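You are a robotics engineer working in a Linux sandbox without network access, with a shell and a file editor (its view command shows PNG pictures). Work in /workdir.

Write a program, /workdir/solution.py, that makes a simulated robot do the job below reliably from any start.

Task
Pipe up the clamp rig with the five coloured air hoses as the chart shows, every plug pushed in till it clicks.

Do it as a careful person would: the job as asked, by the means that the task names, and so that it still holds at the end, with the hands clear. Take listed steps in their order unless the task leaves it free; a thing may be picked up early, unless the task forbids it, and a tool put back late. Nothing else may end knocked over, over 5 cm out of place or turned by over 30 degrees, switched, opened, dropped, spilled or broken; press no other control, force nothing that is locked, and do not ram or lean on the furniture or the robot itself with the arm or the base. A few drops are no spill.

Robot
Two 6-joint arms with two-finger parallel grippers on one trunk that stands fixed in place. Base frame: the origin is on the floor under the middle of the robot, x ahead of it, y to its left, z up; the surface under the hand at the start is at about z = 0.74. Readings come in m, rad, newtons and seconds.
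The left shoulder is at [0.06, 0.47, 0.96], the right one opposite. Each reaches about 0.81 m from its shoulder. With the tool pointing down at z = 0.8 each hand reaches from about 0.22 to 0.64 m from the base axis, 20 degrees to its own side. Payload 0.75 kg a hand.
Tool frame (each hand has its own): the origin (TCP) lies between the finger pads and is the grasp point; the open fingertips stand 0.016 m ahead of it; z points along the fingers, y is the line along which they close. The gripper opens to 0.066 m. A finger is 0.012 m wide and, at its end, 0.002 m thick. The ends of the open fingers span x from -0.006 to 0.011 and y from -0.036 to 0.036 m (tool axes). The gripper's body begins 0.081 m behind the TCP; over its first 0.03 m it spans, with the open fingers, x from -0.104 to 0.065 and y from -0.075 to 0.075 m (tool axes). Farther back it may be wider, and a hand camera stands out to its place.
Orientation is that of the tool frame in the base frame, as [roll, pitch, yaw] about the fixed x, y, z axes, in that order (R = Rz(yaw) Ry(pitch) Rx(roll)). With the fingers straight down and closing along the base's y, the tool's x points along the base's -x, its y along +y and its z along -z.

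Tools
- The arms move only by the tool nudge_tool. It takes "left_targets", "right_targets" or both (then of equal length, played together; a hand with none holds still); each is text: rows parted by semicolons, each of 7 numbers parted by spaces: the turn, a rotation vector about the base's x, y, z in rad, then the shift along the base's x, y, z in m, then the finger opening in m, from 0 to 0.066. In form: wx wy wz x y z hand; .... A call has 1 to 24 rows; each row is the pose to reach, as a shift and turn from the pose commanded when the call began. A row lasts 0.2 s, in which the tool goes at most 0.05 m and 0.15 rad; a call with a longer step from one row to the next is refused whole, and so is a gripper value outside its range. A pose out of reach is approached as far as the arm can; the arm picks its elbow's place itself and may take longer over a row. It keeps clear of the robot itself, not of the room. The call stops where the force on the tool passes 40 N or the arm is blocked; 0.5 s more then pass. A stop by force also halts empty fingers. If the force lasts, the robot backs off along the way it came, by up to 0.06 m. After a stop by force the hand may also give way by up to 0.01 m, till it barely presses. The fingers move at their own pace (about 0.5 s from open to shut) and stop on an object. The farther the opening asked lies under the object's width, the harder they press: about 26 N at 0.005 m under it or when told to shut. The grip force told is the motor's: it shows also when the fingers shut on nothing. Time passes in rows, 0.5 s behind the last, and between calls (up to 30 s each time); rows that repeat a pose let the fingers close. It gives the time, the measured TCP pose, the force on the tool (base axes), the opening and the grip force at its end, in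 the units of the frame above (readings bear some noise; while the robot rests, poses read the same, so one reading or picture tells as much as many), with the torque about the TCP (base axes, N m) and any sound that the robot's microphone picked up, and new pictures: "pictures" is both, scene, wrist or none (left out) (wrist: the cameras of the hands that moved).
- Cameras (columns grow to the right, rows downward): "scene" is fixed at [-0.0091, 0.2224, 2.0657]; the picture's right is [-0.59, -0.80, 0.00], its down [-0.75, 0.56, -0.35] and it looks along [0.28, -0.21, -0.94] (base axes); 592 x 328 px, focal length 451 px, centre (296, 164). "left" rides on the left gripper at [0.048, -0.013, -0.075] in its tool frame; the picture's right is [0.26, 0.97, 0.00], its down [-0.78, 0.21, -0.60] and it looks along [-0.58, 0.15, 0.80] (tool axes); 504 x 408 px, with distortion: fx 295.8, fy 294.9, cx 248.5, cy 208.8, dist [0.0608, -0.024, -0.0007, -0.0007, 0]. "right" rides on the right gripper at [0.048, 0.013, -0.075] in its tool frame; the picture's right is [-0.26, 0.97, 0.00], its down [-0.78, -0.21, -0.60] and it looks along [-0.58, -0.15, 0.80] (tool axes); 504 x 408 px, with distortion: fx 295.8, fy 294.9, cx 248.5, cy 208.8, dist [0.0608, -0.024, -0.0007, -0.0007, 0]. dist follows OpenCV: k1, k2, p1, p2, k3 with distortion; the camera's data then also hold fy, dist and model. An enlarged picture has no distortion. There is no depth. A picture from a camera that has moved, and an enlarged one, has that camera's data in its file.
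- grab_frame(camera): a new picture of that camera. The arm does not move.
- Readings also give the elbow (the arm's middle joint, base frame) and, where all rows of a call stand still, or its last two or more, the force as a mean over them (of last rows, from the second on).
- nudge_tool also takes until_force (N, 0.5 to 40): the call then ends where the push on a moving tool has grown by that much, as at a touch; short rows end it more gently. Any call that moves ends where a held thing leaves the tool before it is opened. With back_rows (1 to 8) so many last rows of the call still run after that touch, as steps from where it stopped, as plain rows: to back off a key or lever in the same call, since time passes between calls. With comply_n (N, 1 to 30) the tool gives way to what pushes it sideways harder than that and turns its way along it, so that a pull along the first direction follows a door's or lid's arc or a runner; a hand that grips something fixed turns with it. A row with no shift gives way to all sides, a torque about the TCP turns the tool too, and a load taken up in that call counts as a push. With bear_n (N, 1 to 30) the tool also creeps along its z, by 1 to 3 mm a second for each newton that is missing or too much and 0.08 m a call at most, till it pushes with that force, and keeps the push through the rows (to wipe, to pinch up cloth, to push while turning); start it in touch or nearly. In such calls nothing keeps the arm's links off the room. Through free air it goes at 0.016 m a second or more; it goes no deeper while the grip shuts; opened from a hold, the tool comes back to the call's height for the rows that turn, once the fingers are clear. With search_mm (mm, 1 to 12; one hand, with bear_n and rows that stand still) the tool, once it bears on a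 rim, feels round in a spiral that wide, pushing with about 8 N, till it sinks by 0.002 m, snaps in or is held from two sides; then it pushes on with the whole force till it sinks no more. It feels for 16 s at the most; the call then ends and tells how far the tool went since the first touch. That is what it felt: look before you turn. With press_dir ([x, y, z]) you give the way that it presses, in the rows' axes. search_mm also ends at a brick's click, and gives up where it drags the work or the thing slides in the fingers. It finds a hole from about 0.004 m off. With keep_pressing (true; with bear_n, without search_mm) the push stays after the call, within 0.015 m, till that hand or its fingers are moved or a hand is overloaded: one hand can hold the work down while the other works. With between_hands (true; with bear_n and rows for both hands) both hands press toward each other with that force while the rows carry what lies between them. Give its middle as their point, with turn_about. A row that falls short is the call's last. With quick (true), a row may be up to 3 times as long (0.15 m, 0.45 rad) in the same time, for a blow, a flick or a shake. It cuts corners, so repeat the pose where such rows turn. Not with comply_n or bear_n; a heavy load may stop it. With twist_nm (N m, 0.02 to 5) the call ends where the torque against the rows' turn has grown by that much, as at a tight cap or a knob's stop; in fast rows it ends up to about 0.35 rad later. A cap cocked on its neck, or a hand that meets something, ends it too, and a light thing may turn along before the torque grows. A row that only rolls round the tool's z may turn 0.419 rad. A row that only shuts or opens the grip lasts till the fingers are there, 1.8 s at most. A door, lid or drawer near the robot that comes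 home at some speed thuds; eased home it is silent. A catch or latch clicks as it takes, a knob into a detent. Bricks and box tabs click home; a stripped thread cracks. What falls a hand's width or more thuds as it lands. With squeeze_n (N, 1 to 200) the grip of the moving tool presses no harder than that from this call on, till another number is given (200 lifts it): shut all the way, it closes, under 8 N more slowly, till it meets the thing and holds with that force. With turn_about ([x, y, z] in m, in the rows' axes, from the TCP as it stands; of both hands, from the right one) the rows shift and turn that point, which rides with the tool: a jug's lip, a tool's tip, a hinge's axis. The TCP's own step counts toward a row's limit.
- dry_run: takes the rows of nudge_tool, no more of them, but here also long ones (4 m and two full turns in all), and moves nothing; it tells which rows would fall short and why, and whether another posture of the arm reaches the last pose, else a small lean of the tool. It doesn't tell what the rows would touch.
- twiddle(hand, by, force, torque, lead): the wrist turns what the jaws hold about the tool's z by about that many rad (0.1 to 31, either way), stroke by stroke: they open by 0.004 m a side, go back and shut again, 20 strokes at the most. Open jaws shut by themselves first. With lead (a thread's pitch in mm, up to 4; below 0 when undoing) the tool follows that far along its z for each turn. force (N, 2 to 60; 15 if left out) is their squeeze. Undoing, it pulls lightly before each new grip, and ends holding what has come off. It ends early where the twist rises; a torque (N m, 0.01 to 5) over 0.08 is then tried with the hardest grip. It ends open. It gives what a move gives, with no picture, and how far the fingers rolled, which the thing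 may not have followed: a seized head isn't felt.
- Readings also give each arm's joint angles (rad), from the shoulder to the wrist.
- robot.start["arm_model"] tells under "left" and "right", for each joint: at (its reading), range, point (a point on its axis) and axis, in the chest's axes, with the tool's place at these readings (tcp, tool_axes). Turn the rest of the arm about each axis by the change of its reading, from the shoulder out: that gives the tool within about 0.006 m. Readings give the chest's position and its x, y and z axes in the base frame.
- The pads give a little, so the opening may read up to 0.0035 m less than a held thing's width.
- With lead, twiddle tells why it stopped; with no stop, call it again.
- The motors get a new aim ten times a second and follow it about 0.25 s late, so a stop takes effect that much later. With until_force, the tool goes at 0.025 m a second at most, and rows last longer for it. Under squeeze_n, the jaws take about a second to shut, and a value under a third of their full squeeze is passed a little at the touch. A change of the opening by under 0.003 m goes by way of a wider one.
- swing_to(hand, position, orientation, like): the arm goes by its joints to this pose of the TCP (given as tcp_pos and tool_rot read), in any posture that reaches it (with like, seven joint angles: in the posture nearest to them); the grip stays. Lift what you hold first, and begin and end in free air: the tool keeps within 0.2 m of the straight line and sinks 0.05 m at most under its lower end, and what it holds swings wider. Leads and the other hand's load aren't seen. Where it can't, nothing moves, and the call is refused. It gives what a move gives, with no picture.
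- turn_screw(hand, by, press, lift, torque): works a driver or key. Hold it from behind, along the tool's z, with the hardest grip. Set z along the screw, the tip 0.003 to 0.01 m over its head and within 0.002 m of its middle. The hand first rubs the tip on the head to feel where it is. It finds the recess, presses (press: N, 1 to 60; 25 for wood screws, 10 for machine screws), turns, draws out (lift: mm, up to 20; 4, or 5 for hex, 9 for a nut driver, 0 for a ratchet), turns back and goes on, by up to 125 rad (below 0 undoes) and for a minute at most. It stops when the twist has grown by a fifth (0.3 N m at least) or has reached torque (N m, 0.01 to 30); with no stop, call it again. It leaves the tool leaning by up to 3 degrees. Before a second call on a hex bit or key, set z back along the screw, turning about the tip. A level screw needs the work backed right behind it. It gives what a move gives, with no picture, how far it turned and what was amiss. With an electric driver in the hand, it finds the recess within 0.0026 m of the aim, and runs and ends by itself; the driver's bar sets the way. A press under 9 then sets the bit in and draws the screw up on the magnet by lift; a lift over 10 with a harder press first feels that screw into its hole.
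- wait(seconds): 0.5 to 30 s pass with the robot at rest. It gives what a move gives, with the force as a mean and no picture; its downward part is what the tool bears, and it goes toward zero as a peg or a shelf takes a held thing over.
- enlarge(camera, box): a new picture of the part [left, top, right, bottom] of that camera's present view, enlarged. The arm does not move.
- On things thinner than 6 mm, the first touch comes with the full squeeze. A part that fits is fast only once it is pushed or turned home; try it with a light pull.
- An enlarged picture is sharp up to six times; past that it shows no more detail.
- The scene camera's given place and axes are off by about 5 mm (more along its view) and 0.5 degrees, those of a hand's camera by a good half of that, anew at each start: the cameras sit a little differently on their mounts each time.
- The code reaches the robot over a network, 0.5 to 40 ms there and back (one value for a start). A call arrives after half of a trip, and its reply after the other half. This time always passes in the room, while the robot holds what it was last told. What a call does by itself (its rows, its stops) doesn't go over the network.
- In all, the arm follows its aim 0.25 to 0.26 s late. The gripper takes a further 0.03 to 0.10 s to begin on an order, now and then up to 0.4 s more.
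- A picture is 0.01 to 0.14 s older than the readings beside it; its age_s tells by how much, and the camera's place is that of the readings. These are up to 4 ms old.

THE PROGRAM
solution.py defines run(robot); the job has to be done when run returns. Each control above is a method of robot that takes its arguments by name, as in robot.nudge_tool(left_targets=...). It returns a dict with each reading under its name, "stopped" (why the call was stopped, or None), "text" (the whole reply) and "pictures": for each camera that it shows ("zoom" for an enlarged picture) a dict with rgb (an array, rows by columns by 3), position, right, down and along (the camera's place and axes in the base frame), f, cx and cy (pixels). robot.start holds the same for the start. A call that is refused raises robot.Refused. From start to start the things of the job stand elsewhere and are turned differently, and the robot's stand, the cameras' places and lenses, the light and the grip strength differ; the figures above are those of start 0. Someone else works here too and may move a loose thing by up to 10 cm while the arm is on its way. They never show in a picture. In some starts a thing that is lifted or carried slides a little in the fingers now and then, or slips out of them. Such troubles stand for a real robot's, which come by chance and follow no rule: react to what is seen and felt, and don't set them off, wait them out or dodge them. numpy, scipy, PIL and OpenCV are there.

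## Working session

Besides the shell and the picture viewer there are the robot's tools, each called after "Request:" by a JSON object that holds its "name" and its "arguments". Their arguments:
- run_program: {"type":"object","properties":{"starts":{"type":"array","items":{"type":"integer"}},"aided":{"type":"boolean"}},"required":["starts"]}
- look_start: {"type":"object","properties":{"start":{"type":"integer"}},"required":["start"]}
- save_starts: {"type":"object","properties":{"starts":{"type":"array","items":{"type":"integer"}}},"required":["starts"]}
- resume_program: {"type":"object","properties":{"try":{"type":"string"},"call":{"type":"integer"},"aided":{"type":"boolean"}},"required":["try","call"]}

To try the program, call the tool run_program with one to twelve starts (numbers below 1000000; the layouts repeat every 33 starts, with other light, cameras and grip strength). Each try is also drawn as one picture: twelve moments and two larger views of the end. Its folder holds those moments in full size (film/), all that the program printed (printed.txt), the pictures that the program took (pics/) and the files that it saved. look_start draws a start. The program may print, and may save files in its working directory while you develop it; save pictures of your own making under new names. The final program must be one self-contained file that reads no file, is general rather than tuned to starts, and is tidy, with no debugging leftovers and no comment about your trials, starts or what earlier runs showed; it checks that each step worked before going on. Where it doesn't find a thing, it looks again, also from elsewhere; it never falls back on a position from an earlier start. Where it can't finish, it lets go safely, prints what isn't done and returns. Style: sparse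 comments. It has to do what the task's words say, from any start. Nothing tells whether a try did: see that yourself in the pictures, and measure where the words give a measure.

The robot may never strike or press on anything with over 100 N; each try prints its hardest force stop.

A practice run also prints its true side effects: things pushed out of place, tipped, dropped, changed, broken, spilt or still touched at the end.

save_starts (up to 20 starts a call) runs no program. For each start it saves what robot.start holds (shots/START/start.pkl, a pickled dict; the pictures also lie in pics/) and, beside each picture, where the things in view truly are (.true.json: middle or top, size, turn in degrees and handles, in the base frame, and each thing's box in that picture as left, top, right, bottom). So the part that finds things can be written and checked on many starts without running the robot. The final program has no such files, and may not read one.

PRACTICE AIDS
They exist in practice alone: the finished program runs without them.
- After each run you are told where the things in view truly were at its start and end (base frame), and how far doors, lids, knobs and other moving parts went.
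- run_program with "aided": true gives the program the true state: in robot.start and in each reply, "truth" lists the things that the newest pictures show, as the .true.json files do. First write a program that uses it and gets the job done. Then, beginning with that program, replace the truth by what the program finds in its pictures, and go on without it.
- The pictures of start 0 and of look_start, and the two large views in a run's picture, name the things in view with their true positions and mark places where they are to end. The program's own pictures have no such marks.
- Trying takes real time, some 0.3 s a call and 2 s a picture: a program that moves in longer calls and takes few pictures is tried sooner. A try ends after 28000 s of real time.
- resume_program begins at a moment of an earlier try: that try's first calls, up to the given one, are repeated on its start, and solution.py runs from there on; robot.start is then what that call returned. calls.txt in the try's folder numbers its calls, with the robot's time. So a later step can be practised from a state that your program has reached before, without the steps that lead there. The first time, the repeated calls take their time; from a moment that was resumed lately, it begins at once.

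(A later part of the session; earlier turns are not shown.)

```bash
cd /workdir; cat src/g_job.py
```

```text
# ---------------------------------------------------------------- the job

INSIDE = -0.005
SEATED = 0.009


class Stroke:
    """The way down into a socket. Each joint keeps its direction along it, so that its lag repeats and can be learnt."""

    def __init__(self, arm, port, socket, lean):
        self.arm, self.port, self.socket, self.lean = arm, port, socket, lean
        self.shift = np.zeros(3)
        self.way = np.where(self.at(0.0) < self.at(0.02) - 1e-4, -1, 1)
        self.lag = arm.sag + self.way * arm.band
        self.runs = 0

    def at(self, height):
        return self.arm.reach(*upright_pose(self.arm.held, self.socket + self.shift + height * UP, self.lean))

    @property
    def height(self):
        return self.arm.tip[2] - self.socket[2]

    @property
    def miss(self):
        return norm((self.arm.tip - self.socket)[:2])

    def run_up(self, height):
        """Draws back a little and comes down to this height in one motion."""
        arm, top = self.arm, self.at(height + 0.014)
        slack = self.way * np.maximum(2 * arm.band + 0.005 - np.abs(top - self.at(height)), 0)
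        rows = [top - slack] * 2 + [self.at(height + 0.014 * k) - slack * k * k for k in (0.7, 0.45, 0.25, 0.1, 0.03, 0.0)]
        arm.station.play({arm: [q + self.lag for q in rows]})
        self.runs += 1
        self.lag += (arm.command - arm.read() - self.lag) / min(self.runs, 2.5)
        arm.sag = self.lag - self.way * arm.band

    def step(self, down, force):
        """One small step, with the joints set to bear this force straight from below; tells whether the plug followed."""
        arm, height = self.arm, self.height
        J = jacobian(arm.hand, arm.read() + arm.error[:6])
        lift = J[2] + np.cross(J[3:].T, arm.tip - arm.pose()[0])[:, 2]
        lag = self.lag - 2 * (down < 0) * self.way * arm.band
        arm.station.play({arm: [self.at(height - down) + lag - force * lift / JOINT_STIFFNESS]})
        arm.check_grip()
        return (height - self.height) / down > 0.35

    def enter(self):
        """Leads the tip into the socket's mouth, starting over if it strays on the way; tells whether it is in."""
        for bound in (0.0017, 0.0017, 0.002, np.inf):
            for k in range(5):
                self.run_up(0.003)
                if self.miss < 0.0007 + 0.0002 * k:
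                    break
            force = 0.0
            while self.miss < bound or self.height < -0.002:
                if force > 7 or self.height <= INSIDE:
                    return self.height <= INSIDE
                force += 0 if self.step(0.002, force) else 2

    def push(self):
        """Presses harder wherever the plug stands still, till it clicks or begins to tip over in the fingers."""
        station, force = self.arm.station, 4.0
        while not station.clicked and force < 26 and self.height > -0.021 and self.miss < 0.006:
            force += 0 if self.step(0.0025, force) else 3
        if station.clicked:
            self.step(0.002, 6)
        return station.clicked

    def pull(self):
        """A light pull; tells whether the plug came out."""
        force = 0.0
        while force < 11 and self.height < 0.004:
            force += 0 if self.step(-0.003, -force) else 3
        return self.height > -0.002

    def withdraw(self):
        self.arm.move(self.arm.pose()[0] + (0.028 - self.height) * UP, step=0.008)


class Job:
    def __init__(self, robot):
        self.station = Station(robot)
        self.cal, self.arms = self.station.cal, self.station.arms
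        self.room = Room(self.station)
        self.overview = []
        self.setbacks = 0
        self.tried = []
        self.entered = None
        self.ports = []

    @property
    def takers(self):
        """The arms that are fit for a port that the present hose still needs."""
        return {arm for port in self.ports if port not in self.room.seated for arm in self.room.hands_for(port)}

    def other(self, arm):
        return next(a for a in self.arms.values() if a is not arm)

    def park(self, arm):
        q = arm.solve(*park_pose(arm.hand))
        if np.abs(q - arm.read()).max() > 0.08:
            self.room.travel({arm: q}, WIDE)

    # Looking for loose plugs

    def look_from(self, arm, target, eyes, up, pitch=0.2, span=None):
        """A picture of `target` from the first of these places that the camera can reach, enlarged if farther than `span`."""
        for eye in eyes:
            q = arm.solve(*arm.aimed(eye, target, up, pitch), 0.1)
            if q is None or q[4] < 0.2:
                continue
            balls = body(arm, q, WIDE)
            other = self.other(arm)
            if self.room.gap(balls) > 0.02 and not self.room.brush(balls, True) and ball_gap(balls, body(other, other.read())) > 0.035:
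                try:
                    self.room.travel({arm: q}, WIDE)
                except NoWay:
                    continue
                return arm.look(target, norm(eye - target) / span if span else 1)
        return None

    def look_down(self, arm, target, height, slope=0.0, span=None):
        outward = unit((target - shoulder(arm.hand)) * [1, 1, 0])
        aside = np.cross(UP, outward) * slope
        eyes = [target + (height + h) * (UP + aside + k * outward) for h in (0, 0.06, 0.12, 0.18) for k in (0.1, -0.2, -0.5, -0.8)]
        return self.look_from(arm, target, eyes, -outward, span=span)

    def read_chart(self):
        for hand, back, aside in itertools.product(reversed(HANDS), (0.2, 0.15), (0.0, 0.1, -0.1)):
            arm, chart = self.arms[hand], self.room.chart
            target = self.cal.to_world([0.21, 0.08, 0.07]) if chart is None else chart.at([0.15, 0.16])[0]
            self.park(self.other(arm))
            view = self.look_from(arm, target, [self.cal.to_world([-back, aside - 0.02 * MIRROR[hand], z]) for z in (0.29, 0.33)], -UP, 0.36)
            found = view and Chart.find(view, self.cal.rig)
            if found:
                self.room.chart = found
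                pairs = found.read(view)
                if pairs:
                    return pairs
        raise Halt("the chart couldn't be read")

    def survey(self):
        """Pictures of the table; after a setback also of the rig and round it, from new places."""
        self.overview = []
        shift = 0.03 * min(self.setbacks, 1) * heading(2.4 * self.setbacks)
        for hand, ys in (("left", (0.45, 0.2)), ("right", (-0.45, -0.25, -0.03))):
            arm = self.arms[hand]
            targets = [np.array([0.36 if abs(y) > 0.1 else 0.29, y, TABLE]) + shift for y in ys]
            if self.setbacks:
                targets += [self.cal.to_world([x, 0.04 - y * MIRROR[hand], -0.052]) + shift for x, y in ((-0.08, 0.06), (0.06, 0.18))]
            self.overview += [self.look_down(arm, target, 0.3) for target in targets]
            self.park(arm)
        self.overview = [view for view in self.overview if view]

    def inspect(self):
        """Looks over the rig with the free hands, and strikes off the ports that have come open again."""
        self.station.popped = False
        for arm in [arm for arm in self.arms.values() if not arm.held]:
            for x, slope in ((-0.08, -0.2), (-0.02, 0.2)):
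                view = self.look_down(arm, self.cal.to_world([x, 0.04 - 0.07 * MIRROR[arm.hand], 0]), 0.27, slope)
                for name in [name for name in self.room.seated if view and is_open(view, self.cal.port(name))]:
                    print(f"{self.room.seated.pop(name)} hose: it has come out of port {name}")
            self.park(arm)

    def loose(self, plugs):
        anchor = self.room.anchor
        return [p for p in plugs if all(norm(p.centre - self.cal.port(name) - SEATED * UP) > 0.02 for name in self.room.seated)
                and (anchor is None or norm(p.centre - anchor) < HOSE_LENGTH + 0.04)]

    def doubt(self, lead):
        """How little a plug seen from afar is worth a near look."""
        tries = sum(norm(lead.centre - centre) < 0.04 for _, centre, _ in self.tried)
        on_rig = self.room.gap((np.r_[lead.centre[:2], TABLE + 0.01][None], 0)) < 0
        expected = self.room.free_end is not None and norm(lead.centre - self.room.free_end) < 0.06
        return 0.15 * (tries + on_rig - 2 * expected) - lead.score

    def locate(self, colour):
        """Yields loose plugs of one hose, place by place, with the two near pictures that show them."""
        low, high = [0.1, -0.8, TABLE + 0.002], [0.8, 0.8, TABLE + (0.12 if self.setbacks or self.room.anchor is not None else 0.02)]
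        leads = distinct(self.loose(plug for view in self.overview for plug in find_plugs([view], colour, low, high)), 0.06)
        for lead in sorted(leads, key=self.doubt)[:5]:
            for arm in sorted(self.arms.values(), key=lambda a: norm(shoulder(a.hand) - lead.centre)):
                views = [self.look_down(arm, lead.centre, 0.2, slope, 0.23) for slope in (-0.25, 0.25)]
                views = [view for view in views if view]
                if views:
                    break
            low, high = (lead.centre - 0.15) * [1, 1, 0] + (TABLE - 0.012) * UP, lead.centre + [0.15, 0.15, 0.08]
            plugs = self.loose(find_plugs(views, colour, low, high))
            plugs = [polish(views, colour, plug) for plug in plugs if plug.score > max(0.35, 0.65 * plugs[0].score)]
            if plugs:
                yield plugs[:2], views
            self.park(arm)

    # Gripping

    def refind(self, view, colour, plug):
        found = improve([view], colour, plug, 0.003, 0.1)
        if found.score < 0.5:
            near = find_plugs([view], colour, plug.centre - 0.035, plug.centre + 0.035, plug.axis)
            near = [p for p in near if p.axis @ plug.axis > 0.8 and norm(p.centre - plug.centre) < 0.03]
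            found = max([found] + near, key=lambda p: p.score - 5 * norm(p.centre - plug.centre))
        if found.score < (0.3 if colour == "white" else 0.4):
            raise Halt(f"the {colour} plug is no longer where it was")
        return polish([view], colour, found)

    def take(self, arm, colour, plug, side, slant, neighbour=None):
        """Grips a plug, looking twice on the way in."""
        opening, shift = 0.028, np.zeros(3)
        if neighbour is not None:
            y = grasp_pose(plug, side, slant)[1][:, 1]
            apart = (neighbour.centre - plug.centre) @ y
            if abs(apart) < 0.034 and norm(neighbour.centre - plug.centre) < 0.05:
                opening = 0.024
                shift = y * np.sign(apart) * min(0, max(abs(apart) / 2, 0.0085) - 0.013)
        depth, self.room.free_end = self.room.grip_depth(arm, plug, side, slant), plug.centre
        p, R = grasp_pose(plug, side, slant, depth)
        self.room.travel({arm: arm.reach(p + shift - 0.07 * R[:, 2], R)}, opening)
        plug = self.refind(arm.look(), colour, plug)
        for _ in range(3):
            p, R = grasp_pose(plug, side, slant, depth)
            arm.move(p + shift - 0.03 * R[:, 2], R, step=0.012)
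            before, plug = plug, self.refind(arm.look(plug.at(-0.008), 2), colour, plug)
            if norm(plug.centre - before.centre) < 0.007:
                break
        p = grasp_pose(plug, side, slant, depth)[0] + shift
        for back in (0, 0.025):
            if back:
                arm.move(p - back * R[:, 2], R, step=0.008)
            arm.move(p - 0.007 * R[:, 2], R, step=0.006)
            if norm(p - arm.pose()[0]) > 0.015:
                raise Halt(f"something is in the way to the {colour} plug")
            if arm.close_in(p, R) < 0.003:
                break
        held = plug.within(*arm.pose())
        arm.stay(0.0, 4)
        arm.held, self.room.free_end = Plug(held.centre * [1, 0, 1], held.axis * [1, 0, 1]), None
        arm.check_grip()

    def gauge_held(self, arm, colour):
        """Measures how the plug sits between the fingers; returns how far its tip has moved there."""
        arm.check_grip()
        view = arm.look(arm.held.placed(*arm.pose()).at(-0.004), 2.2)
        plug = find_held(view, colour, arm.held)
        if plug.score < 0.33:
            raise BadGrip(arm, "isn't seen")
        before, arm.held = arm.held, plug
        return norm(arm.held.at(TIP) - before.at(TIP))

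    def fetch(self, colour, ports):
        """Picks up a loose plug; any grip will do where the right one isn't possible."""
        if not self.overview:
            self.survey()
        good, options = {arm: self.room.slants(arm, ports) for arm in self.arms.values()}, []
        wanted = self.takers if len(ports) == 1 else good
        for plugs, views in self.locate(colour):
            for arm, plug in itertools.product(self.arms.values(), plugs):
                base = norm(shoulder(arm.hand) - plug.centre) - plug.score + 4 * (arm not in wanted)
                hose = trace_hose(views, colour, plug) if plug.axis[2] < -0.5 else None
                parked = body(self.other(arm), self.other(arm).solve(*park_pose(self.other(arm).hand)))
                for cost, side, slant in self.room.grasps(arm, plug, (44, 50, 56, 63, 80, 95, 115), parked, hose):
                    cost += sum(0.5 + 1.5 * (a is arm and s @ side > 0.9) for a, c, s in self.tried if norm(c - plug.centre) < 0.02)
                    options.append((base + cost + 2 * (round(np.degrees(slant)) not in good[arm]), arm, plug, side, slant))
            if options:
                break
            self.tried += [(None, plug.centre, UP) for plug in plugs]
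        else:
            raise Halt(f"no loose {colour} plug was found that can be gripped")
        _, arm, plug, side, slant = min(options, key=lambda option: option[0])
        self.tried.append((arm, plug.centre, side))
        self.park(self.other(arm))
        self.take(arm, colour, plug, side, slant, next((p for p in plugs if p is not plug), None))
        p, R = arm.pose()
        arm.move(p + 0.03 * UP, R, step=0.008)
        self.gauge_held(arm, colour)
        if slant > 1.2:
            raise BadGrip(arm, "has to be laid down better")
        self.room.travel({arm: self.room.lifted(arm, arm.read(), 0.05 if len(ports) == 1 else TABLE + 0.33 - p[2])})

    def find_hanging(self, arm, colour, guess):
        """The plug that hangs near this point, and its hose; or None."""
        s = -MIRROR[arm.hand]
        low, high = guess - [0.15, 0.15, 0.1], guess + [0.13, 0.13, 0.17]
        below = self.other(arm).pose()[0] - 0.2 * UP
        for aim, rise in ((guess, 0.06), (below, 0.13), (guess + [-0.02, 0.06 * s, 0.06], 0.06)):
            views = []
            for bearings in ((150, 140, 160), (108, 118, 128)):
                eyes = [aim + np.sqrt(d * d - h * h) * heading(np.radians(b) * s) + h * UP
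                        for h in (rise, rise / 2) for d in (0.237, 0.275) for b in bearings]
                views.append(self.look_from(arm, aim, eyes, -UP, 0.12))
            views = [view for view in views if view]
            plugs = [plug for toward in (-UP, None) for plug in find_plugs(views, colour, low, high, toward)]
< truncated lines 294-308 >
...(self, holder, plug, hose, ports, place, cost):
        """Joint angles at which the hose, turned about the vertical, is easier to take over, and where its plug then is; or None."""
        (p, R), best = holder.pose(), None
        for angle, pivot in itertools.product(np.radians(range(-180, 180, 30)), (place, plug.centre)):
            T = rot_z(angle)
            shift = (pivot - T @ plug.centre) * [1, 1, 0]
            q = holder.solve(T @ p + shift, T @ R, 0.2)
            if q is not None and q[4] > 0.2 and self.room.gap(body(holder, q)) > 0.03:
                turned = plug.placed(shift, T)
                total = self.hanging_grasp(self.other(holder), turned, hose @ T.T + shift, ports, q)[0] + 0.7 + 0.3 * abs(angle)
                if total < cost:
                    best, cost = (q, turned.centre), total
        return best

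    def dangle(self, holder, colour, ports):
        """Hangs the hose so that the other hand can grip its far plug, and tells how: (plug, side, slant)."""
        taker, s = self.other(holder), MIRROR[holder.hand]
        place = np.array([0.33, -0.15 * s, 0.905])
        for yaw in np.radians((0, -70, 70)) * s:
            hang = holder.reach(place - 0.085 * heading(yaw) + 0.235 * UP, frame(-UP - 0.15 * heading(yaw), -heading(yaw))), place
            for last in (False, True):
                self.park(taker)
                self.room.travel({holder: hang[0]}, floor=1.06)
                self.station.act("wait", seconds=4)
                self.gauge_held(holder, colour)
                found = self.find_hanging(taker, colour, hang[1])
                if not found:
                    break
                cost, side, slant = self.hanging_grasp(taker, *found, ports, holder.read())
                hang = not last and cost > 2 and self.better_hang(holder, *found, ports, place, cost)
                if not hang:
                    if cost < 3.5 + 0.5 * self.setbacks:
                        return found[0], side, slant
                    break
        raise BadGrip(holder, "hangs its hose so that the far plug can't be gripped")

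    def hand_over(self, holder, colour, ports):
        """One hand dangles the hose, and the other grips the plug that hangs from it."""
        taker = self.other(holder)
        plug, side, slant = self.dangle(holder, colour, ports)
        self.take(taker, colour, plug, side, slant)
        # Drawing back brings the hose in front of the gripper.
        p, R = taker.pose()
        for back in (0.15, 0.11, 0.07):
            path = taker.line(p + back * unit(side * [1, 1, 0]) + 0.07 * UP, R)
            sweep = [body(taker, q) for q in path or []]
            if path and all(min(self.room.gap(balls), ball_gap(balls, body(holder, holder.read()))) > 0.01 for balls in sweep):
                taker.follow(path)
                break
        self.gauge_held(taker, colour)

    # Plugging in

    def share(self, ports):
        """Which holding hand takes which port, and how it leans there; the right hand comes first."""
        hands = {port: self.room.hands_for(port) for port in ports}
        holders = [arm for arm in reversed(self.arms.values()) if arm.held]
        able = [arm for arm in holders if any(arm in hands[port] for port in ports)] or holders
        leans = {(arm, port): arm in hands[port] and self.room.leans(arm, arm.held, self.cal.port(port)) for arm in able for port in ports}
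        plans = []
        for order in itertools.permutations(ports, len(able)):
            pairs, crossed = list(zip(able, order)), max(0, PORTS[order[0]][1] - PORTS[order[-1]][1])
            if crossed < 0.03 and all(leans[pair] for pair in pairs):
                cost = sum(leans[pair][0][0] for pair in pairs) + 100 * crossed - 40 * PORTS[order[0]][0] * (len(able) < len(holders))
                plans.append((cost, [(*pair, leans[pair][0][1]) for pair in pairs]))
        if not plans:
            stuck = [arm for arm in able if not leans[arm, near_port(arm, ports)]]
            raise BadGrip((stuck or able)[-1], "can't be brought to its port")
        plan = min(plans, key=lambda plan: plan[0])[1]
        # A hand that has no port within easy reach only bears its end for the time being.
        return plan + [(arm, next(p for p in ports if p != plan[0][1]), -2.5 * MIRROR[arm.hand]) for arm in holders if arm not in able]

    def waiting_place(self, arm, port, lean, partner):
        """Joint angles at which the second hand holds its plug near its port, clear of the first hand's work."""
        first, first_port, first_lean = partner
        socket = self.cal.port(first_port)
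        p, R = upright_pose(first.held, socket, first_lean)
        busy = [body(first, q, 0.03) for q in (first.solve(p + d, R) for d in (-0.012 * UP, 0.05 * UP, -0.08 * R[:, 2])) if q is not None]
        options = []
        for away, bearing, height in itertools.product((0, 0.03, 0.06, 0.09, 0.12, 0.15), (-0.6, 0, 0.6), (0.06, 0.11)):
            tip = self.cal.port(port) + away * heading(lean + bearing) + height * UP
            q = arm.solve(*upright_pose(arm.held, tip, lean))
            if q is not None and q[4] > 0.2:
                balls = body(arm, q)
                apart = min(ball_gap(balls, b) for b in busy)
                if apart > 0.025 and self.room.gap(balls) > 0.015 and norm(tip - socket) < HOSE_LENGTH - 0.07:
                    options.append((norm(tip - socket) * 5 + 30 * max(0, 0.05 - apart) + self.room.brush(balls), q))
        if not options:
            raise NoWay("the hands are in each other's way")
        return min(options, key=lambda option: option[0])[1]

    def insert(self, colour, ports):
        plan = self.share(ports)
        arm, port, lean = plan[0]
        socket = self.cal.port(port)
        goals = {arm: arm.reach(*upright_pose(arm.held, socket + 0.05 * UP, lean))}
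        try:
            if len(plan) > 1:
                goals[plan[1][0]] = self.waiting_place(*plan[1], plan[0])
            self.room.travel(goals)
        except NoWay:
            raise BadGrip(max((entry[0] for entry in plan), key=lambda a: a.tip[2]), "has no free way to its port") from None
        self.station.clicked = False
        for back, aside in ((-0.2, 0), (-1.2, 0), (0.8, 0), (-0.4, 1), (-0.4, -1), (-2.2, 0), (1.8, 0)):
            stroke = self.line_up(arm, colour, port, socket, lean)
            socket, stroke.socket = stroke.socket, stroke.socket + rot_z(lean) @ [back, aside, 0] / 1000
            if stroke.enter():
                self.entered = stroke
                return
            stroke.withdraw()
        raise Halt(f"the {colour} plug didn't go into port {port}")

    def viewpoints(self, arm, socket, lean):
        """Level shifts of the tip, the smallest first, at which the socket is within the hand's picture."""
        shifts = []
        for back, aside in ((0, 0), (6, 0), (8, 9), (8, -9), (14, 14), (14, -14), (24, 16), (24, -16)):
            shift = rot_z(lean) @ [back, aside, 0] / 1000
            q = arm.solve(*upright_pose(arm.held, socket + shift + 0.008 * UP, lean))
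            if q is not None and self.room.gap(body(arm, q)) > 0.003:
                view = arm.sight(q)
                if view.inside(view.project(socket + RING[1] * heading(lean)), 6):
                    shifts.append(shift)
        return shifts or [np.zeros(3)]

    def line_up(self, arm, colour, port, socket, lean):
        """Brings the tip to just over the socket, as this hand sees both."""
        for _ in range(3):
            arm.move(*upright_pose(arm.held, socket + 0.024 * UP, lean), step=0.008)
            if self.gauge_held(arm, colour) < 0.002:
                break
        stroke = Stroke(arm, port, socket, lean)
        shifts = self.viewpoints(arm, socket, lean)
        for height in (0.01, 0.008, 0.006):
            stroke.shift = shifts[0]
            stroke.run_up(height)
            seen = gauge_socket(arm.look(stroke.socket, 3.5), stroke.socket)
            if seen is not None:
                stroke.socket, off = seen, norm(seen - stroke.socket)
                if off < 0.002:
                    break
            elif height < 0.01:
                shifts = shifts[1:] or shifts
        stroke.shift = np.zeros(3)
        if stroke.socket is socket:
            self.room.blind.append((socket, lean))
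            stroke.withdraw()
            raise Halt(f"port {port} is hidden")
        return stroke

    def seat(self, colour):
        """Pushes the entered plug home. One that was let go without a click is gripped anew where it stands."""
        stroke = self.entered
        arm, port = stroke.arm, stroke.port
        again = not arm.held and not self.station.clicked
        if again:
            self.entered = None
            lean = min(self.room.leans(arm, nominal_hold(), stroke.socket), default=(0, stroke.lean))[1]
            self.take(arm, colour, Plug(stroke.socket + 0.012 * UP, -UP), heading(lean), SLANT)
            self.gauge_held(arm, colour)
            self.entered = stroke = Stroke(arm, port, np.r_[arm.tip[:2], stroke.socket[2]], lean)
        deep = again and stroke.height < SEATED - TIP + 0.002
        if not (stroke.push() if arm.held else self.station.clicked):
            self.gauge_held(arm, colour)
            if stroke.height > INSIDE + 0.002 or arm.held.placed(*arm.pose()).axis[2] > -0.9:
                self.entered = None
                stroke.withdraw()
                raise Halt(f"the {colour} plug missed port {port}")
            if not again:
                raise BadGrip(arm, f"didn't click into port {port}")
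            if stroke.pull():
                self.entered = None
                raise Halt(f"the {colour} plug didn't click into port {port}")
            if not deep:
                raise BadGrip(arm, f"is stuck in port {port}")
        self.entered = None
        self.room.seated[port] = colour
        self.let_go(arm)
        self.park(arm)

    # Going on after setbacks

    def let_go(self, arm):
        arm.follow([arm.read()])
        arm.held = None
        arm.stay(RELEASE)
        p, R = arm.pose()
        for way in (-0.08 * R[:, 2], -0.04 * R[:, 2] + 0.04 * UP, 0.05 * UP):
            path = arm.line(p + way, R, 0.012)
            if path:
                arm.follow(path)
                break

    def put_down(self, arm):
        """Lets go, over the table unless something else bears the hose."""
        anchor = self.room.anchor
        if arm.width > 0.003 and not self.other(arm).held and not self.entered:
            places = self.room.lying_places(arm)[:3]
            if anchor is not None:
                places[:0] = self.room.standing_places(arm, self.takers)[:3]
            for q in places:
                with contextlib.suppress(NoWay):
                    self.room.travel({arm: q})
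                    break
        if anchor is not None:
            # The hose draws its plug a little toward the rig.
            self.room.free_end = np.r_[arm.tip[:2] + 0.04 * unit((anchor - arm.tip)[:2]), TABLE + 0.025]
        self.let_go(arm)

    def pass_on(self, arm, colour):
        """Sets the last plug of a hose down for the other hand."""
        self.gauge_held(arm, colour)
        self.put_down(arm)
        self.park(arm)
        views = [self.look_down(self.other(arm), self.room.free_end, 0.24, slope, 0.26) for slope in (-0.2, 0.2)]
        self.overview = [view for view in views if view]

    def recover(self, trouble):
        holders = [arm for arm in self.arms.values() if arm.held]
        bad = [arm for arm in holders if not HOLD_RANGE[0] < arm.width < HOLD_RANGE[1]]
        if isinstance(trouble, BadGrip):
            bad = [arm for arm in holders if arm in bad or arm is trouble.arm]
        elif self.entered:
            bad = [arm for arm in holders if arm in bad or arm is self.entered.arm]
        elif self.setbacks % 3 == 0:
            bad = bad or holders[:1]
        for arm in bad:
            self.put_down(arm)
        for arm in self.arms.values():
            if not arm.held and not (self.entered and arm is self.entered.arm):
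                if arm.opening < WIDE and arm not in bad:
                    self.let_go(arm)
                self.park(arm)
        if self.station.popped and not self.entered:
            self.inspect()
        if not any(arm.held for arm in self.arms.values()):
            self.overview = []

    def step(self, colour, todo):
        holders = [arm for arm in self.arms.values() if arm.held]
        if self.entered:
            self.seat(colour)
        elif len(holders) == len(todo) == 1 and holders[0] not in self.takers:
            self.pass_on(holders[0], colour)
        elif len(holders) == len(todo):
            self.insert(colour, todo)
        elif holders:
            self.hand_over(holders[0], colour, todo)
        else:
            self.fetch(colour, todo)

    def pipe(self, colour, ports):
        """Plugs in both ends of one hose."""
        self.room.hose, self.room.free_end, self.room.blind = colour, None, []
        self.ports, self.setbacks, self.tried, trouble = ports, 0, [], None
        for _ in range(40):
            try:
                if trouble:
                    self.recover(trouble)
                    trouble = None
                todo = [port for port in ports if port not in self.room.seated]
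                if not todo:
                    return
                self.step(colour, todo)
            except Halt as halt:
                print(f"{colour} hose: {halt}")
                self.setbacks, trouble = self.setbacks + 1, halt
                if self.setbacks == 10:
                    break
        self.clear_hands()

    def clear_hands(self):
        for arm in self.arms.values():
            for release in (self.put_down, self.let_go):
                if arm.held:
                    with contextlib.suppress(Halt):
                        release(arm)
        self.entered, self.overview = None, []
        for arm in self.arms.values():
            with contextlib.suppress(Halt):
                self.park(arm)


def run(robot):
    job = Job(robot)
    try:
        calibrate(job.station)
        chart = job.read_chart()
    except Halt as halt:
        print(f"Not done: no hose is plugged in, as {halt}.")
        return
    # From left to right, so that the finished hoses stay out of the way.
    colours = sorted(chart, key=lambda colour: -min(PORTS[port][1] for port in chart[colour]))
    for _ in range(3):
        for colour in colours:
            job.pipe(colour, chart[colour])
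        with contextlib.suppress(Halt):
            job.inspect()
        job.clear_hands()
        if len(job.room.seated) == len(PORTS):
            print("All five hoses have clicked in at both ends.")
            return
    for colour in colours:
        for port in set(chart[colour]) - set(job.room.seated):
            print(f"Not done: the {colour} hose isn't in port {port}.")
```

```bash
cd /workdir; cat src/a_geom.py src/c_motion.py; cat dev/mk.sh dev/m1.py dev/hook.py
```

```text
"""Pipes up the clamp rig: five air hoses, ten push-in plugs."""
import contextlib
import copy
import itertools

import cv2
import numpy as np
from scipy.optimize import least_squares, nnls
from scipy.spatial.distance import cdist
from scipy.spatial.transform import Rotation

# ---------------------------------------------------------------- geometry

HANDS = ("left", "right")
UP = np.array([0.0, 0.0, 1.0])
TABLE = 0.74
PORT_Z = TABLE + 0.052

# Sockets in the rig's own frame: origin at port 2, x away from the robot.
PORTS = {name: np.array(mm) / 1000.0 for name, mm in {
    "S": (0, 180, 10), "P": (0, 96, 0), "1": (0, 48, 0), "2": (0, 0, 0), "3": (0, -48, 0), "4": (0, -96, 0),
    "A": (-108, 122, 0), "B": (-108, 68, 0), "C": (-108, -23, 0), "D": (-108, -77, 0)}.items()}
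SOCKETS = np.array(list(PORTS.values()))


def unit(v):
    v = np.asarray(v, float)
    return v / (np.linalg.norm(v, axis=-1, keepdims=True) + 1e-12)


def norm(v):
    return float(np.linalg.norm(v))


def turn(vector):
    return cv2.Rodrigues(np.asarray(vector, float))[0]


def turn_of(R):
    return Rotation.from_matrix(R).as_rotvec()


def rot_z(a):
    c, s = np.cos(a), np.sin(a)
    return np.array([[c, -s, 0], [s, c, 0], [0, 0, 1.0]])


def rot_y(a):
    c, s = np.cos(a), np.sin(a)
    return np.array([[c, 0, s], [0, 1.0, 0], [-s, 0, c]])


def heading(a):
    return np.array([np.cos(a), np.sin(a), 0.0])


def angle_between(a, b):
    return float(np.arccos(np.clip(unit(a) @ unit(b), -1, 1)))


def frame(z, x_hint):
    z = unit(z)
    x = unit(x_hint - z * (z @ x_hint))
    return np.column_stack([x, np.cross(z, x), z])


# ---------------------------------------------------------------- arm model

MIRROR = {"left": -1, "right": 1}
UPPER_ARM, FOREARM, HAND, KNEE = 0.30594, 0.3, 0.1997, 0.1974
Q_LOW = np.array([-3.054, -1.815, 0.035, -3.054, -1.832, -3.054])
Q_HIGH = np.array([3.054, 1.2217, 3.106, 3.054, 2.199, 3.054])


def shoulder(hand):
    return np.array([0.06, -0.47 * MIRROR[hand], 0.96])


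def chain(hand, q):
    """Elbow, wrist, tool point and tool axes at these joint angles."""
    s = MIRROR[hand]
    base = rot_z(s * q[0])
    elbow = shoulder(hand) + UPPER_ARM * (base @ rot_y(q[1] + KNEE))[:, 2]
    fore = base @ rot_y(q[1] + q[2])
    wrist = elbow + FOREARM * fore[:, 2]
    R = fore @ rot_z(s * q[3]) @ rot_y(q[4]) @ rot_z(s * q[5])
    return elbow, wrist, wrist + HAND * R[:, 2], R


def fk(hand, q):
    return chain(hand, q)[2:]


def ik(hand, p, R, margin=0.06, slack=0.008):
    """Joint angles for a tool pose, elbow up and wrist unflipped; None if out of range."""
    s = MIRROR[hand]
    w = p - HAND * R[:, 2] - shoulder(hand)
    r = np.hypot(w[0], w[1])
    d = np.hypot(r, w[2])
    if not 0.1 < d < UPPER_ARM + FOREARM - slack:
        return None
    azimuth = np.arctan2(w[1], w[0])
    t1 = np.arctan2(r, w[2]) - np.arccos(min(1.0, (d * d + UPPER_ARM ** 2 - FOREARM ** 2) / (2 * d * UPPER_ARM)))
    t2 = np.arctan2(r - UPPER_ARM * np.sin(t1), w[2] - UPPER_ARM * np.cos(t1))
    M = (rot_z(azimuth) @ rot_y(t2)).T @ R
    q = np.array([s * azimuth, t1 - KNEE, t2 - t1 + KNEE, s * np.arctan2(M[1, 2], M[0, 2]),
                  np.arccos(np.clip(M[2, 2], -1, 1)), s * np.arctan2(M[2, 1], -M[2, 0])])
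    return q if np.all(q > Q_LOW + margin) and np.all(q < Q_HIGH - margin) else None


def jacobian(hand, q):
    p, R = fk(hand, q)
    moved = [fk(hand, q + 1e-5 * e) for e in np.eye(6)]
    return np.array([np.r_[p1 - p, (R1 @ R.T)[[2, 0, 1], [1, 2, 0]]] for p1, R1 in moved]).T / 1e-5


# ---------------------------------------------------------------- moving

WIDE = 0.066
HOLD_RANGE = 0.0105, 0.0195
JOINT_STIFFNESS = np.array([43.0, 230, 227, 10, 37, 10])


class Halt(Exception):
    """A step didn't work out."""


class NoWay(Halt):
    """A move wasn't begun, as no free way was found."""


class BadGrip(Halt):
    """The plug sits in this arm's fingers in a way that is of no use."""

    def __init__(self, arm, why):
        super().__init__(f"the plug in the {arm.hand} hand {why}")
        self.arm = arm


class Arm:
    """One arm. Its joints stick within a band round their command; the band is learnt and made up for."""

    def __init__(self, station, hand):
        self.station, self.hand = station, hand
        self.band = np.array([0.002, 0.017, 0.010, 0.007, 0.004, 0.007])
        self.sag = np.array([0.0, -0.014, 0.0, 0.0, -0.012, 0.0])
        self.way = np.zeros(6)
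        self.pace = 1.0
        self.opening = min(WIDE, self.width)
        self.command = self.read() + self.sag
        self.held = None

    def reading(self, name):
        return self.station.state[f"{self.hand}_{name}"]

    @property
    def width(self):
        return self.reading("width")

    @property
    def error(self):
        return self.station.cal.error[self.hand]

    def read(self):
        q = np.array(self.reading("joint angles"))[[0, 1, 3, 4, 5, 6]]
        R = Rotation.from_euler("xyz", self.reading("tool_rot")).as_matrix()
        exact = ik(self.hand, np.array(self.reading("tcp_pos")), R, -0.1, 0.0)
        return exact if exact is not None and q[4] > 0.2 and norm(exact - q) < 0.05 else q

    def pose_at(self, q):
        p, R = fk(self.hand, q + self.error[:6])
        return p + R @ self.error[12:], R

    def pose(self):
        return self.pose_at(self.read())

    @property
    def tip(self):
        return self.held.placed(*self.pose()).at(TIP)

    def solve(self, p, R, margin=0.06, slack=0.008):
        """The joint readings at which the fingers truly have this pose."""
        q = ik(self.hand, p - R @ self.error[12:], R, -0.1, slack)
        if q is None:
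            return None
        q = q - self.error[:6]
        return q if np.all(q > Q_LOW + margin) and np.all(q < Q_HIGH - margin) else None

    def reach(self, p, R):
        q = self.solve(p, R, 0.02, 0.003)
        if q is None:
            raise NoWay(f"the {self.hand} arm can't reach that far")
        return q

    def line(self, p, R, step=0.02, start=None):
        """Joint waypoints of a straight move; None if part of it is out of reach."""
        p0, R0 = self.pose() if start is None else start
        spin = turn_of(R @ R0.T)
        n = max(1, int(np.ceil(max(norm(p - p0) / step, norm(spin) / (step * 5)))))
        path = [self.solve(p0 + (p - p0) * k / n, turn(spin * k / n) @ R0, 0.01, 0.002) for k in range(1, n + 1)]
        return None if any(q is None for q in path) else path

    def commands(self, path):
        """Commands that lead the joints along this path in spite of their stickiness, and how each ends up loaded."""
        q = self.read()
        load = np.clip((self.command - q - self.sag) / self.band, -1, 1)
        out = []
        for goal in path:
            load = np.clip(load + (goal - q) / 0.0012, -1, 1) * (np.abs(goal - q) > 1e-6)
            q = goal
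            out.append(goal + self.sag + load * self.band)
        return out

    def learn(self, before, path):
        q = self.read()
        lag = self.command - q
        last = path[-1] - (path[-2] if len(path) > 1 else before)
        moved = (np.abs(last) > 0.002) & ((q - before) * last > 0) & (np.abs(q - before) > 0.0015)
        self.way = np.sign(last) * moved
        self.sag = np.where(moved, lag - np.sign(last) * self.band, np.clip(self.sag, lag - self.band, lag + self.band))

    def rebase(self):
        """Sets the robot's aim outright, so that it is known again."""
        self.command = self.read() + self.sag
        p, R = fk(self.hand, self.command)
        with contextlib.suppress(Halt):
            self.station.act("swing_to", hand=self.hand, position=p.tolist(), like=list(self.reading("joint angles")),
                             orientation=Rotation.from_matrix(R).as_euler("xyz").tolist())

    def follow(self, path, opening=None):
        return self.station.follow({self: path}, {self: opening})

    def move(self, p, R=None, opening=None, step=0.02):
        path = self.line(p, self.pose()[1] if R is None else R, step)
        if path is None:
            raise Halt(f"the {self.hand} arm can't reach that far")
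        return self.follow(path, opening)

    def close_in(self, p, R):
        """Goes on to a pose close ahead by steps in which no joint turns back; returns by how much it is missed."""
        weights, force = np.array([1, 1, 1, 0.03, 0.03, 0.03]), np.array(self.reading("force"))
        for share in (0.6, 0.9, 0.9):
            p1, R1 = self.pose()
            if norm(p - p1) < 0.0012 or norm(self.reading("force") - force) > 14:
                break
            J = weights[:, None] * jacobian(self.hand, self.read() + self.error[:6]) * self.way
            goal = share * weights * np.r_[p - p1, turn_of(R @ R1.T)]
            steps = nnls(np.vstack([J, 0.01 * np.eye(6)]), np.r_[goal, np.zeros(6)])[0]
            self.station.play({self: [self.command + self.way * steps]})
        return norm(p - self.pose()[0])

    def stay(self, opening, rows=2, **options):
        self.opening = opening
        return self.station.act("nudge_tool", **{f"{self.hand}_targets": ";".join([f"0 0 0 0 0 0 {opening:.4f}"] * rows)}, **options)

    def check_grip(self):
        if not HOLD_RANGE[0] < self.width < HOLD_RANGE[1]:
            raise BadGrip(self, "is not held")

    def sight(self, q=None):
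        """What the camera covers at these joint angles, without a new picture."""
        view = copy.copy(self.lens)
        view.q, view.key = self.read() if q is None else q, None
        return view

    def look(self, at=None, zoom=1.0):
        """A picture from this hand; with zoom, an enlargement round the point `at`."""
        station = self.station
        if zoom > 1:
            whole = self.sight()
            half = whole.size / zoom / 2
            middle = np.clip(whole.project(at), half, whole.size - half)
            box = [int(x) for x in (*(middle - half), *(middle + half))]
            pic = station.act("enlarge", camera=self.hand, box=box)["pictures"]["zoom"]
        else:
            pic = station.act("grab_frame", camera=self.hand)["pictures"][self.hand]
        return View(station.cal, self.hand, pic, self.read(), self.width, station.gain[self.hand])

    def aimed(self, eye, target, up, pitch=0.0):
        """The tool pose that puts the camera at `eye`, with `target` that far (rad) above the picture's middle."""
        offset, C = self.station.cal.mount[self.hand]
        W = frame(target - eye, np.cross(target - eye, up))
        W = turn(-pitch * W[:, 0]) @ W
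        R = W @ C.T
        return eye - R @ offset, R


class Station:
    """The robot with what is known of it."""

    def __init__(self, robot):
        self.robot, self.state = robot, robot.start
        self.clicked = self.popped = False
        self.cal = Calibration()
        self.gain = {hand: np.ones(3, np.float32) for hand in HANDS}
        self.arms = {hand: Arm(self, hand) for hand in HANDS}
        for hand, arm in self.arms.items():
            pic = robot.start["pictures"].get(hand) or self.act("grab_frame", camera=hand)["pictures"][hand]
            arm.lens = View(self.cal, hand, pic, arm.read(), arm.width)

    def act(self, name, **arguments):
        try:
            reply = getattr(self.robot, name)(**arguments)
        except self.robot.Refused as refusal:
            raise Halt(f"{name} was refused: {refusal}") from None
        if "left_tcp_pos" in reply:
            self.state = reply
        heard = reply.get("heard") or ""
        self.clicked, self.popped = self.clicked or "snap" in heard, self.popped or "pop" in heard
        return reply

    def rebase(self):
        for arm in self.arms.values():
            arm.rebase()

    def follow(self, paths, openings=None):
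        """Leads one or both arms along joint paths."""
        before = {arm: arm.read() for arm in paths}
        for arm, opening in (openings or {}).items():
            arm.opening = arm.opening if opening is None else opening
        reply = self.play({arm: arm.commands(path) for arm, path in paths.items()})
        for arm, path in paths.items():
            arm.learn(before[arm], path)
        return reply

    def play(self, paths):
        """Sends joint commands as rows of tool poses."""
        count = max(len(path) for path in paths.values())
        tracks = {arm: np.array([arm.command, *path]) for arm, path in paths.items()}

        def at(arm, s):
            track = tracks[arm]
            x = s * (len(track) - 1)
            i = min(int(x), len(track) - 2)
            return track[i] + (x - i) * (track[i + 1] - track[i])

        def cut(s0, s1):
            ends = [(fk(arm.hand, at(arm, s0)), fk(arm.hand, at(arm, s1))) for arm in paths]
            rows = max(max(norm(a[0] - b[0]) / 0.047, norm(turn_of(a[1] @ b[1].T)) / 0.14) for a, b in ends)
            rows = max(rows, *(np.abs(at(arm, s1) - at(arm, s0)).max() / 0.25 for arm in paths)) / min(arm.pace for arm in paths)
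            stops = np.linspace(s0, s1, int(rows) + 2)
            return [s1] if rows < 1 else [s for a, b in zip(stops, stops[1:]) for s in cut(a, b)]

        marks = [s for k in range(count) for s in cut(k / count, (k + 1) / count)]
        for first in range(0, len(marks), 24):
            chunk, targets = marks[first:first + 24], {}
            for arm in paths:
                p0, R0 = fk(arm.hand, arm.command)
                poses = [fk(arm.hand, at(arm, s)) for s in chunk]
                targets[f"{arm.hand}_targets"] = ";".join(
                    " ".join(f"{x:.5f}" for x in (*turn_of(R @ R0.T), *(p - p0), arm.opening)) for p, R in poses)
            reply = self.act("nudge_tool", **targets)
            if reply["stopped"]:
                for arm in paths:
                    arm.pace = 0.25
                self.rebase()
                raise Halt(f"a move was stopped: {reply['stopped']}")
            for arm in paths:
                arm.command = at(arm, chunk[-1])
        return reply


def joint_line(q0, q1, step=0.12):
    n = int(np.abs(q1 - q0).max() / step) + 1
    return [q0 + (q1 - q0) * k / n for k in range(1, n + 1)]

cd /workdir; cat src/*.py dev/hook.py dev/${1:-m1}.py > solution.py; python3 -m py_compile solution.py && python3 -c "import solution" && echo ok
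run0=run
class Enough(Exception): pass
def count(j,t):
    NOW['set']=NOW.get('set',0)+1
    if NOW["set"]>19: raise Enough()
wrap(Job,'recover',before=count)
def piped(r,j,col,ports):
    j.station.act('grab_frame',camera='scene')
    log('DONE' if all(p in j.room.seated for p in ports) else 'FAILED',col,NOW['t'],[t['centre'] for t in NOW['truth'] if t['name']==col+' hose plug'])
wrap(Job,'pipe',piped)
def run(robot):
    tap=Tap(robot)
    try: run0(tap)
    except Enough: log('ENOUGH')
    except Exception: log(traceback.format_exc())
    tap.grab_frame(camera='scene'); log('END',NOW['t'])


import pickle, time, traceback, functools
np.set_printoptions(precision=4,suppress=True,linewidth=220)
LOG=[]; NOW={}
def log(*a):
    with open('log.txt','a') as f: print(f'[{len(LOG)-1}]',*a,file=f)
class Tap:
    def __init__(s,robot):
        s._r=robot; s.start=robot.start; s.Refused=robot.Refused; s.f=open('log.pkl','wb'); s.keep('start',{},robot.start)
    def keep(s,name,k,r):
        LOG.append(name); pickle.dump((name,k,r),s.f); s.f.flush()
        if r.get('pictures'): NOW['truth']=r.get('truth',[])
        if 't' in r: NOW['t']=r['t']
    def __getattr__(s,name):
        def call(**k):
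            try: r=getattr(s._r,name)(**k)
            except s.Refused as e: log('REFUSED',name,e); raise
            s.keep(name,k,r)
            extra=[l for l in r['text'].split('\n') if not l.startswith(('left','right','chest','t:','taken','stops so far','head pan')) and 'f, cx and cy' not in l]
            if r.get('stopped') or extra: log('   reply',name,r.get('stopped'),str(extra)[:300])
            return r
        return call
def mm(v): return np.round(np.asarray(v)*1e3,1)
def dg(v): return np.round(np.degrees(v),1)
def vs_truth(p,col):
    T=[t for t in NOW.get('truth',[]) if t['name']==col+' hose plug']
    s=f"{mm(p.centre)} tilt {dg(np.arccos(-p.axis[2])):.0f} az {dg(np.arctan2(p.axis[1],p.axis[0])):.0f} s={p.score:.2f}"
    if T:
        t=min(T,key=lambda t:norm(p.centre-t['centre'])); s+=f" err {mm(p.centre-t['centre'])} ttilt {t['tilt']}"
    return s
def wrap(owner,name,after=None,before=None):
    f=owner[name] if isinstance(owner,dict) else getattr(owner,name)
    def g(*a,**k):
        if before: before(*a,**k)
        r=f(*a,**k)
        if after: after(r,*a,**k)
        return r
    if isinstance(owner,dict): owner[name]=g
    else: setattr(owner,name,g)
def snap(job,what):
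    c=job.cal; n=len(LOG)-1
    log('==',what,'t',NOW.get('t'),'cpu',round(time.process_time()))
    pickle.dump(dict(rig=c.rig,error=c.error,mount=c.mount,gain=job.station.gain,seated=job.room.seated,chart=getattr(job.room.chart,"__dict__",None),
        arms={h:(a.command,a.sag,a.opening,a.held and (a.held.centre,a.held.axis)) for h,a in job.arms.items()}),open(f'state{n}.pkl','wb'))
    pickle.dump((c.rig,c.error,c.mount,job.station.gain),open('cal.pkl','wb'))
def restore(job,path):
    S=pickle.load(open(path,'rb')); c=job.cal; c.rig,c.error,c.mount,job.station.gain,job.room.seated=S['rig'],S['error'],S['mount'],S['gain'],S['seated']
    if S.get('chart'): job.room.chart=Chart.__new__(Chart); job.room.chart.__dict__=S['chart']
    for h,a in job.arms.items():
        a.command,a.sag,a.opening,held=S['arms'][h]; a.held=held and Plug(*held); a.lens.mount=c.mount[h]
def held_s(a): return f"tip {mm(a.held.at(TIP))} slant {dg(np.arctan2(a.held.axis[0],a.held.axis[2]))} y {dg(a.held.axis[1])} s={a.held.score:.2f} w={mm(a.width)}"
wrap(globals(),'find_plugs',lambda r,views,col,*a,**k: r and log('  find',col,len(views),*['| '+vs_truth(p,col) for p in r[:3]]))
gauge0=gauge_socket
wrap(globals(),'gauge_socket',lambda r,v,g: log('  socket',None if r is None else mm(r-g)))
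wrap(Job,'refind',lambda r,j,v,col,p: log('  refind',vs_truth(r,col),'moved',mm(r.centre-p.centre)))
wrap(Job,'gauge_held',lambda r,j,a,col,*x: log('  held',a.hand,held_s(a),'|',vs_truth(a.held.placed(*a.pose()),col)))
wrap(Job,'take',lambda r,j,a,*x: log('  took',held_s(a),'F',a.reading('finger_force')),lambda j,a,col,p,side,slant,*x: log(' take',a.hand,'side',np.round(side,2),dg(slant)))
wrap(Job,'share',lambda r,*a: log(' share',[(x.hand,p,dg(l)) for x,p,l in r]))
for n in ('fetch','hand_over','insert','pass_on'): wrap(Job,n,before=functools.partial(lambda n,j,*a: snap(j,(n,[x for x in a if not isinstance(x,Arm)])),n))
def n0(*a): NOW.update(n=len(LOG))
for n in ('enter','push','pull'): wrap(Stroke,n,functools.partial(lambda n,r,s: log(' ',n,'->',r,s.port,mm(s.arm.tip-s.socket),s.arm.reading('force'),len(LOG)-NOW['n']),n),n0)
wrap(Stroke,'step',lambda r,s,d,f: log('     tip',mm(s.arm.tip-s.socket),'F',s.arm.reading('force'),f))
wrap(Stroke,'run_up',lambda r,s,h: log('     tip run',mm(s.arm.tip-s.socket),mm(h),'lag',mm(s.lag).round()))
wrap(Room,'standing_places',lambda r,room,a,t: log('  standing',len(r),r and mm(a.held.placed(*a.pose_at(r[0])).at(TIP))))
wrap(Job,'better_hang',lambda r,j,h,p,ho,po,pl,c: log('  better_hang cost',round(c,2),r and (np.round(r[0],2),mm(r[1]))))
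wrap(Job,'find_hanging',lambda r,j,a,col,g: r and (log('  hanging',vs_truth(r[0],col)),pickle.dump((r[0].centre,r[0].axis,r[1]),open(f'hang{len(LOG)-1}.pkl','wb'))))
wrap(Job,'take',before=lambda j,*a: log('  cost',NOW.pop('cost',None)))
wrap(Job,'hanging_grasp',lambda r,*a: NOW.update(cost=round(r[0],2)))
wrap(Arm,'close_in',lambda r,a,p,R: log('  close_in',mm((a.pose()[0]-p)@R),a.way))
wrap(Job,'put_down',before=lambda j,a: log(' put_down',a.hand,mm(a.width)))
wrap(Job,'recover',before=lambda j,t: snap(j,('recover',str(t))))
def print(*a,**k):
    import builtins
    if k: builtins.print(*a,**k)
    else: log('PRINT',*a)
wrap(Job,'viewpoints',lambda r,j,a,s,l: log('  viewpoints',len(r),mm(r[0]@rot_z(l))))
```

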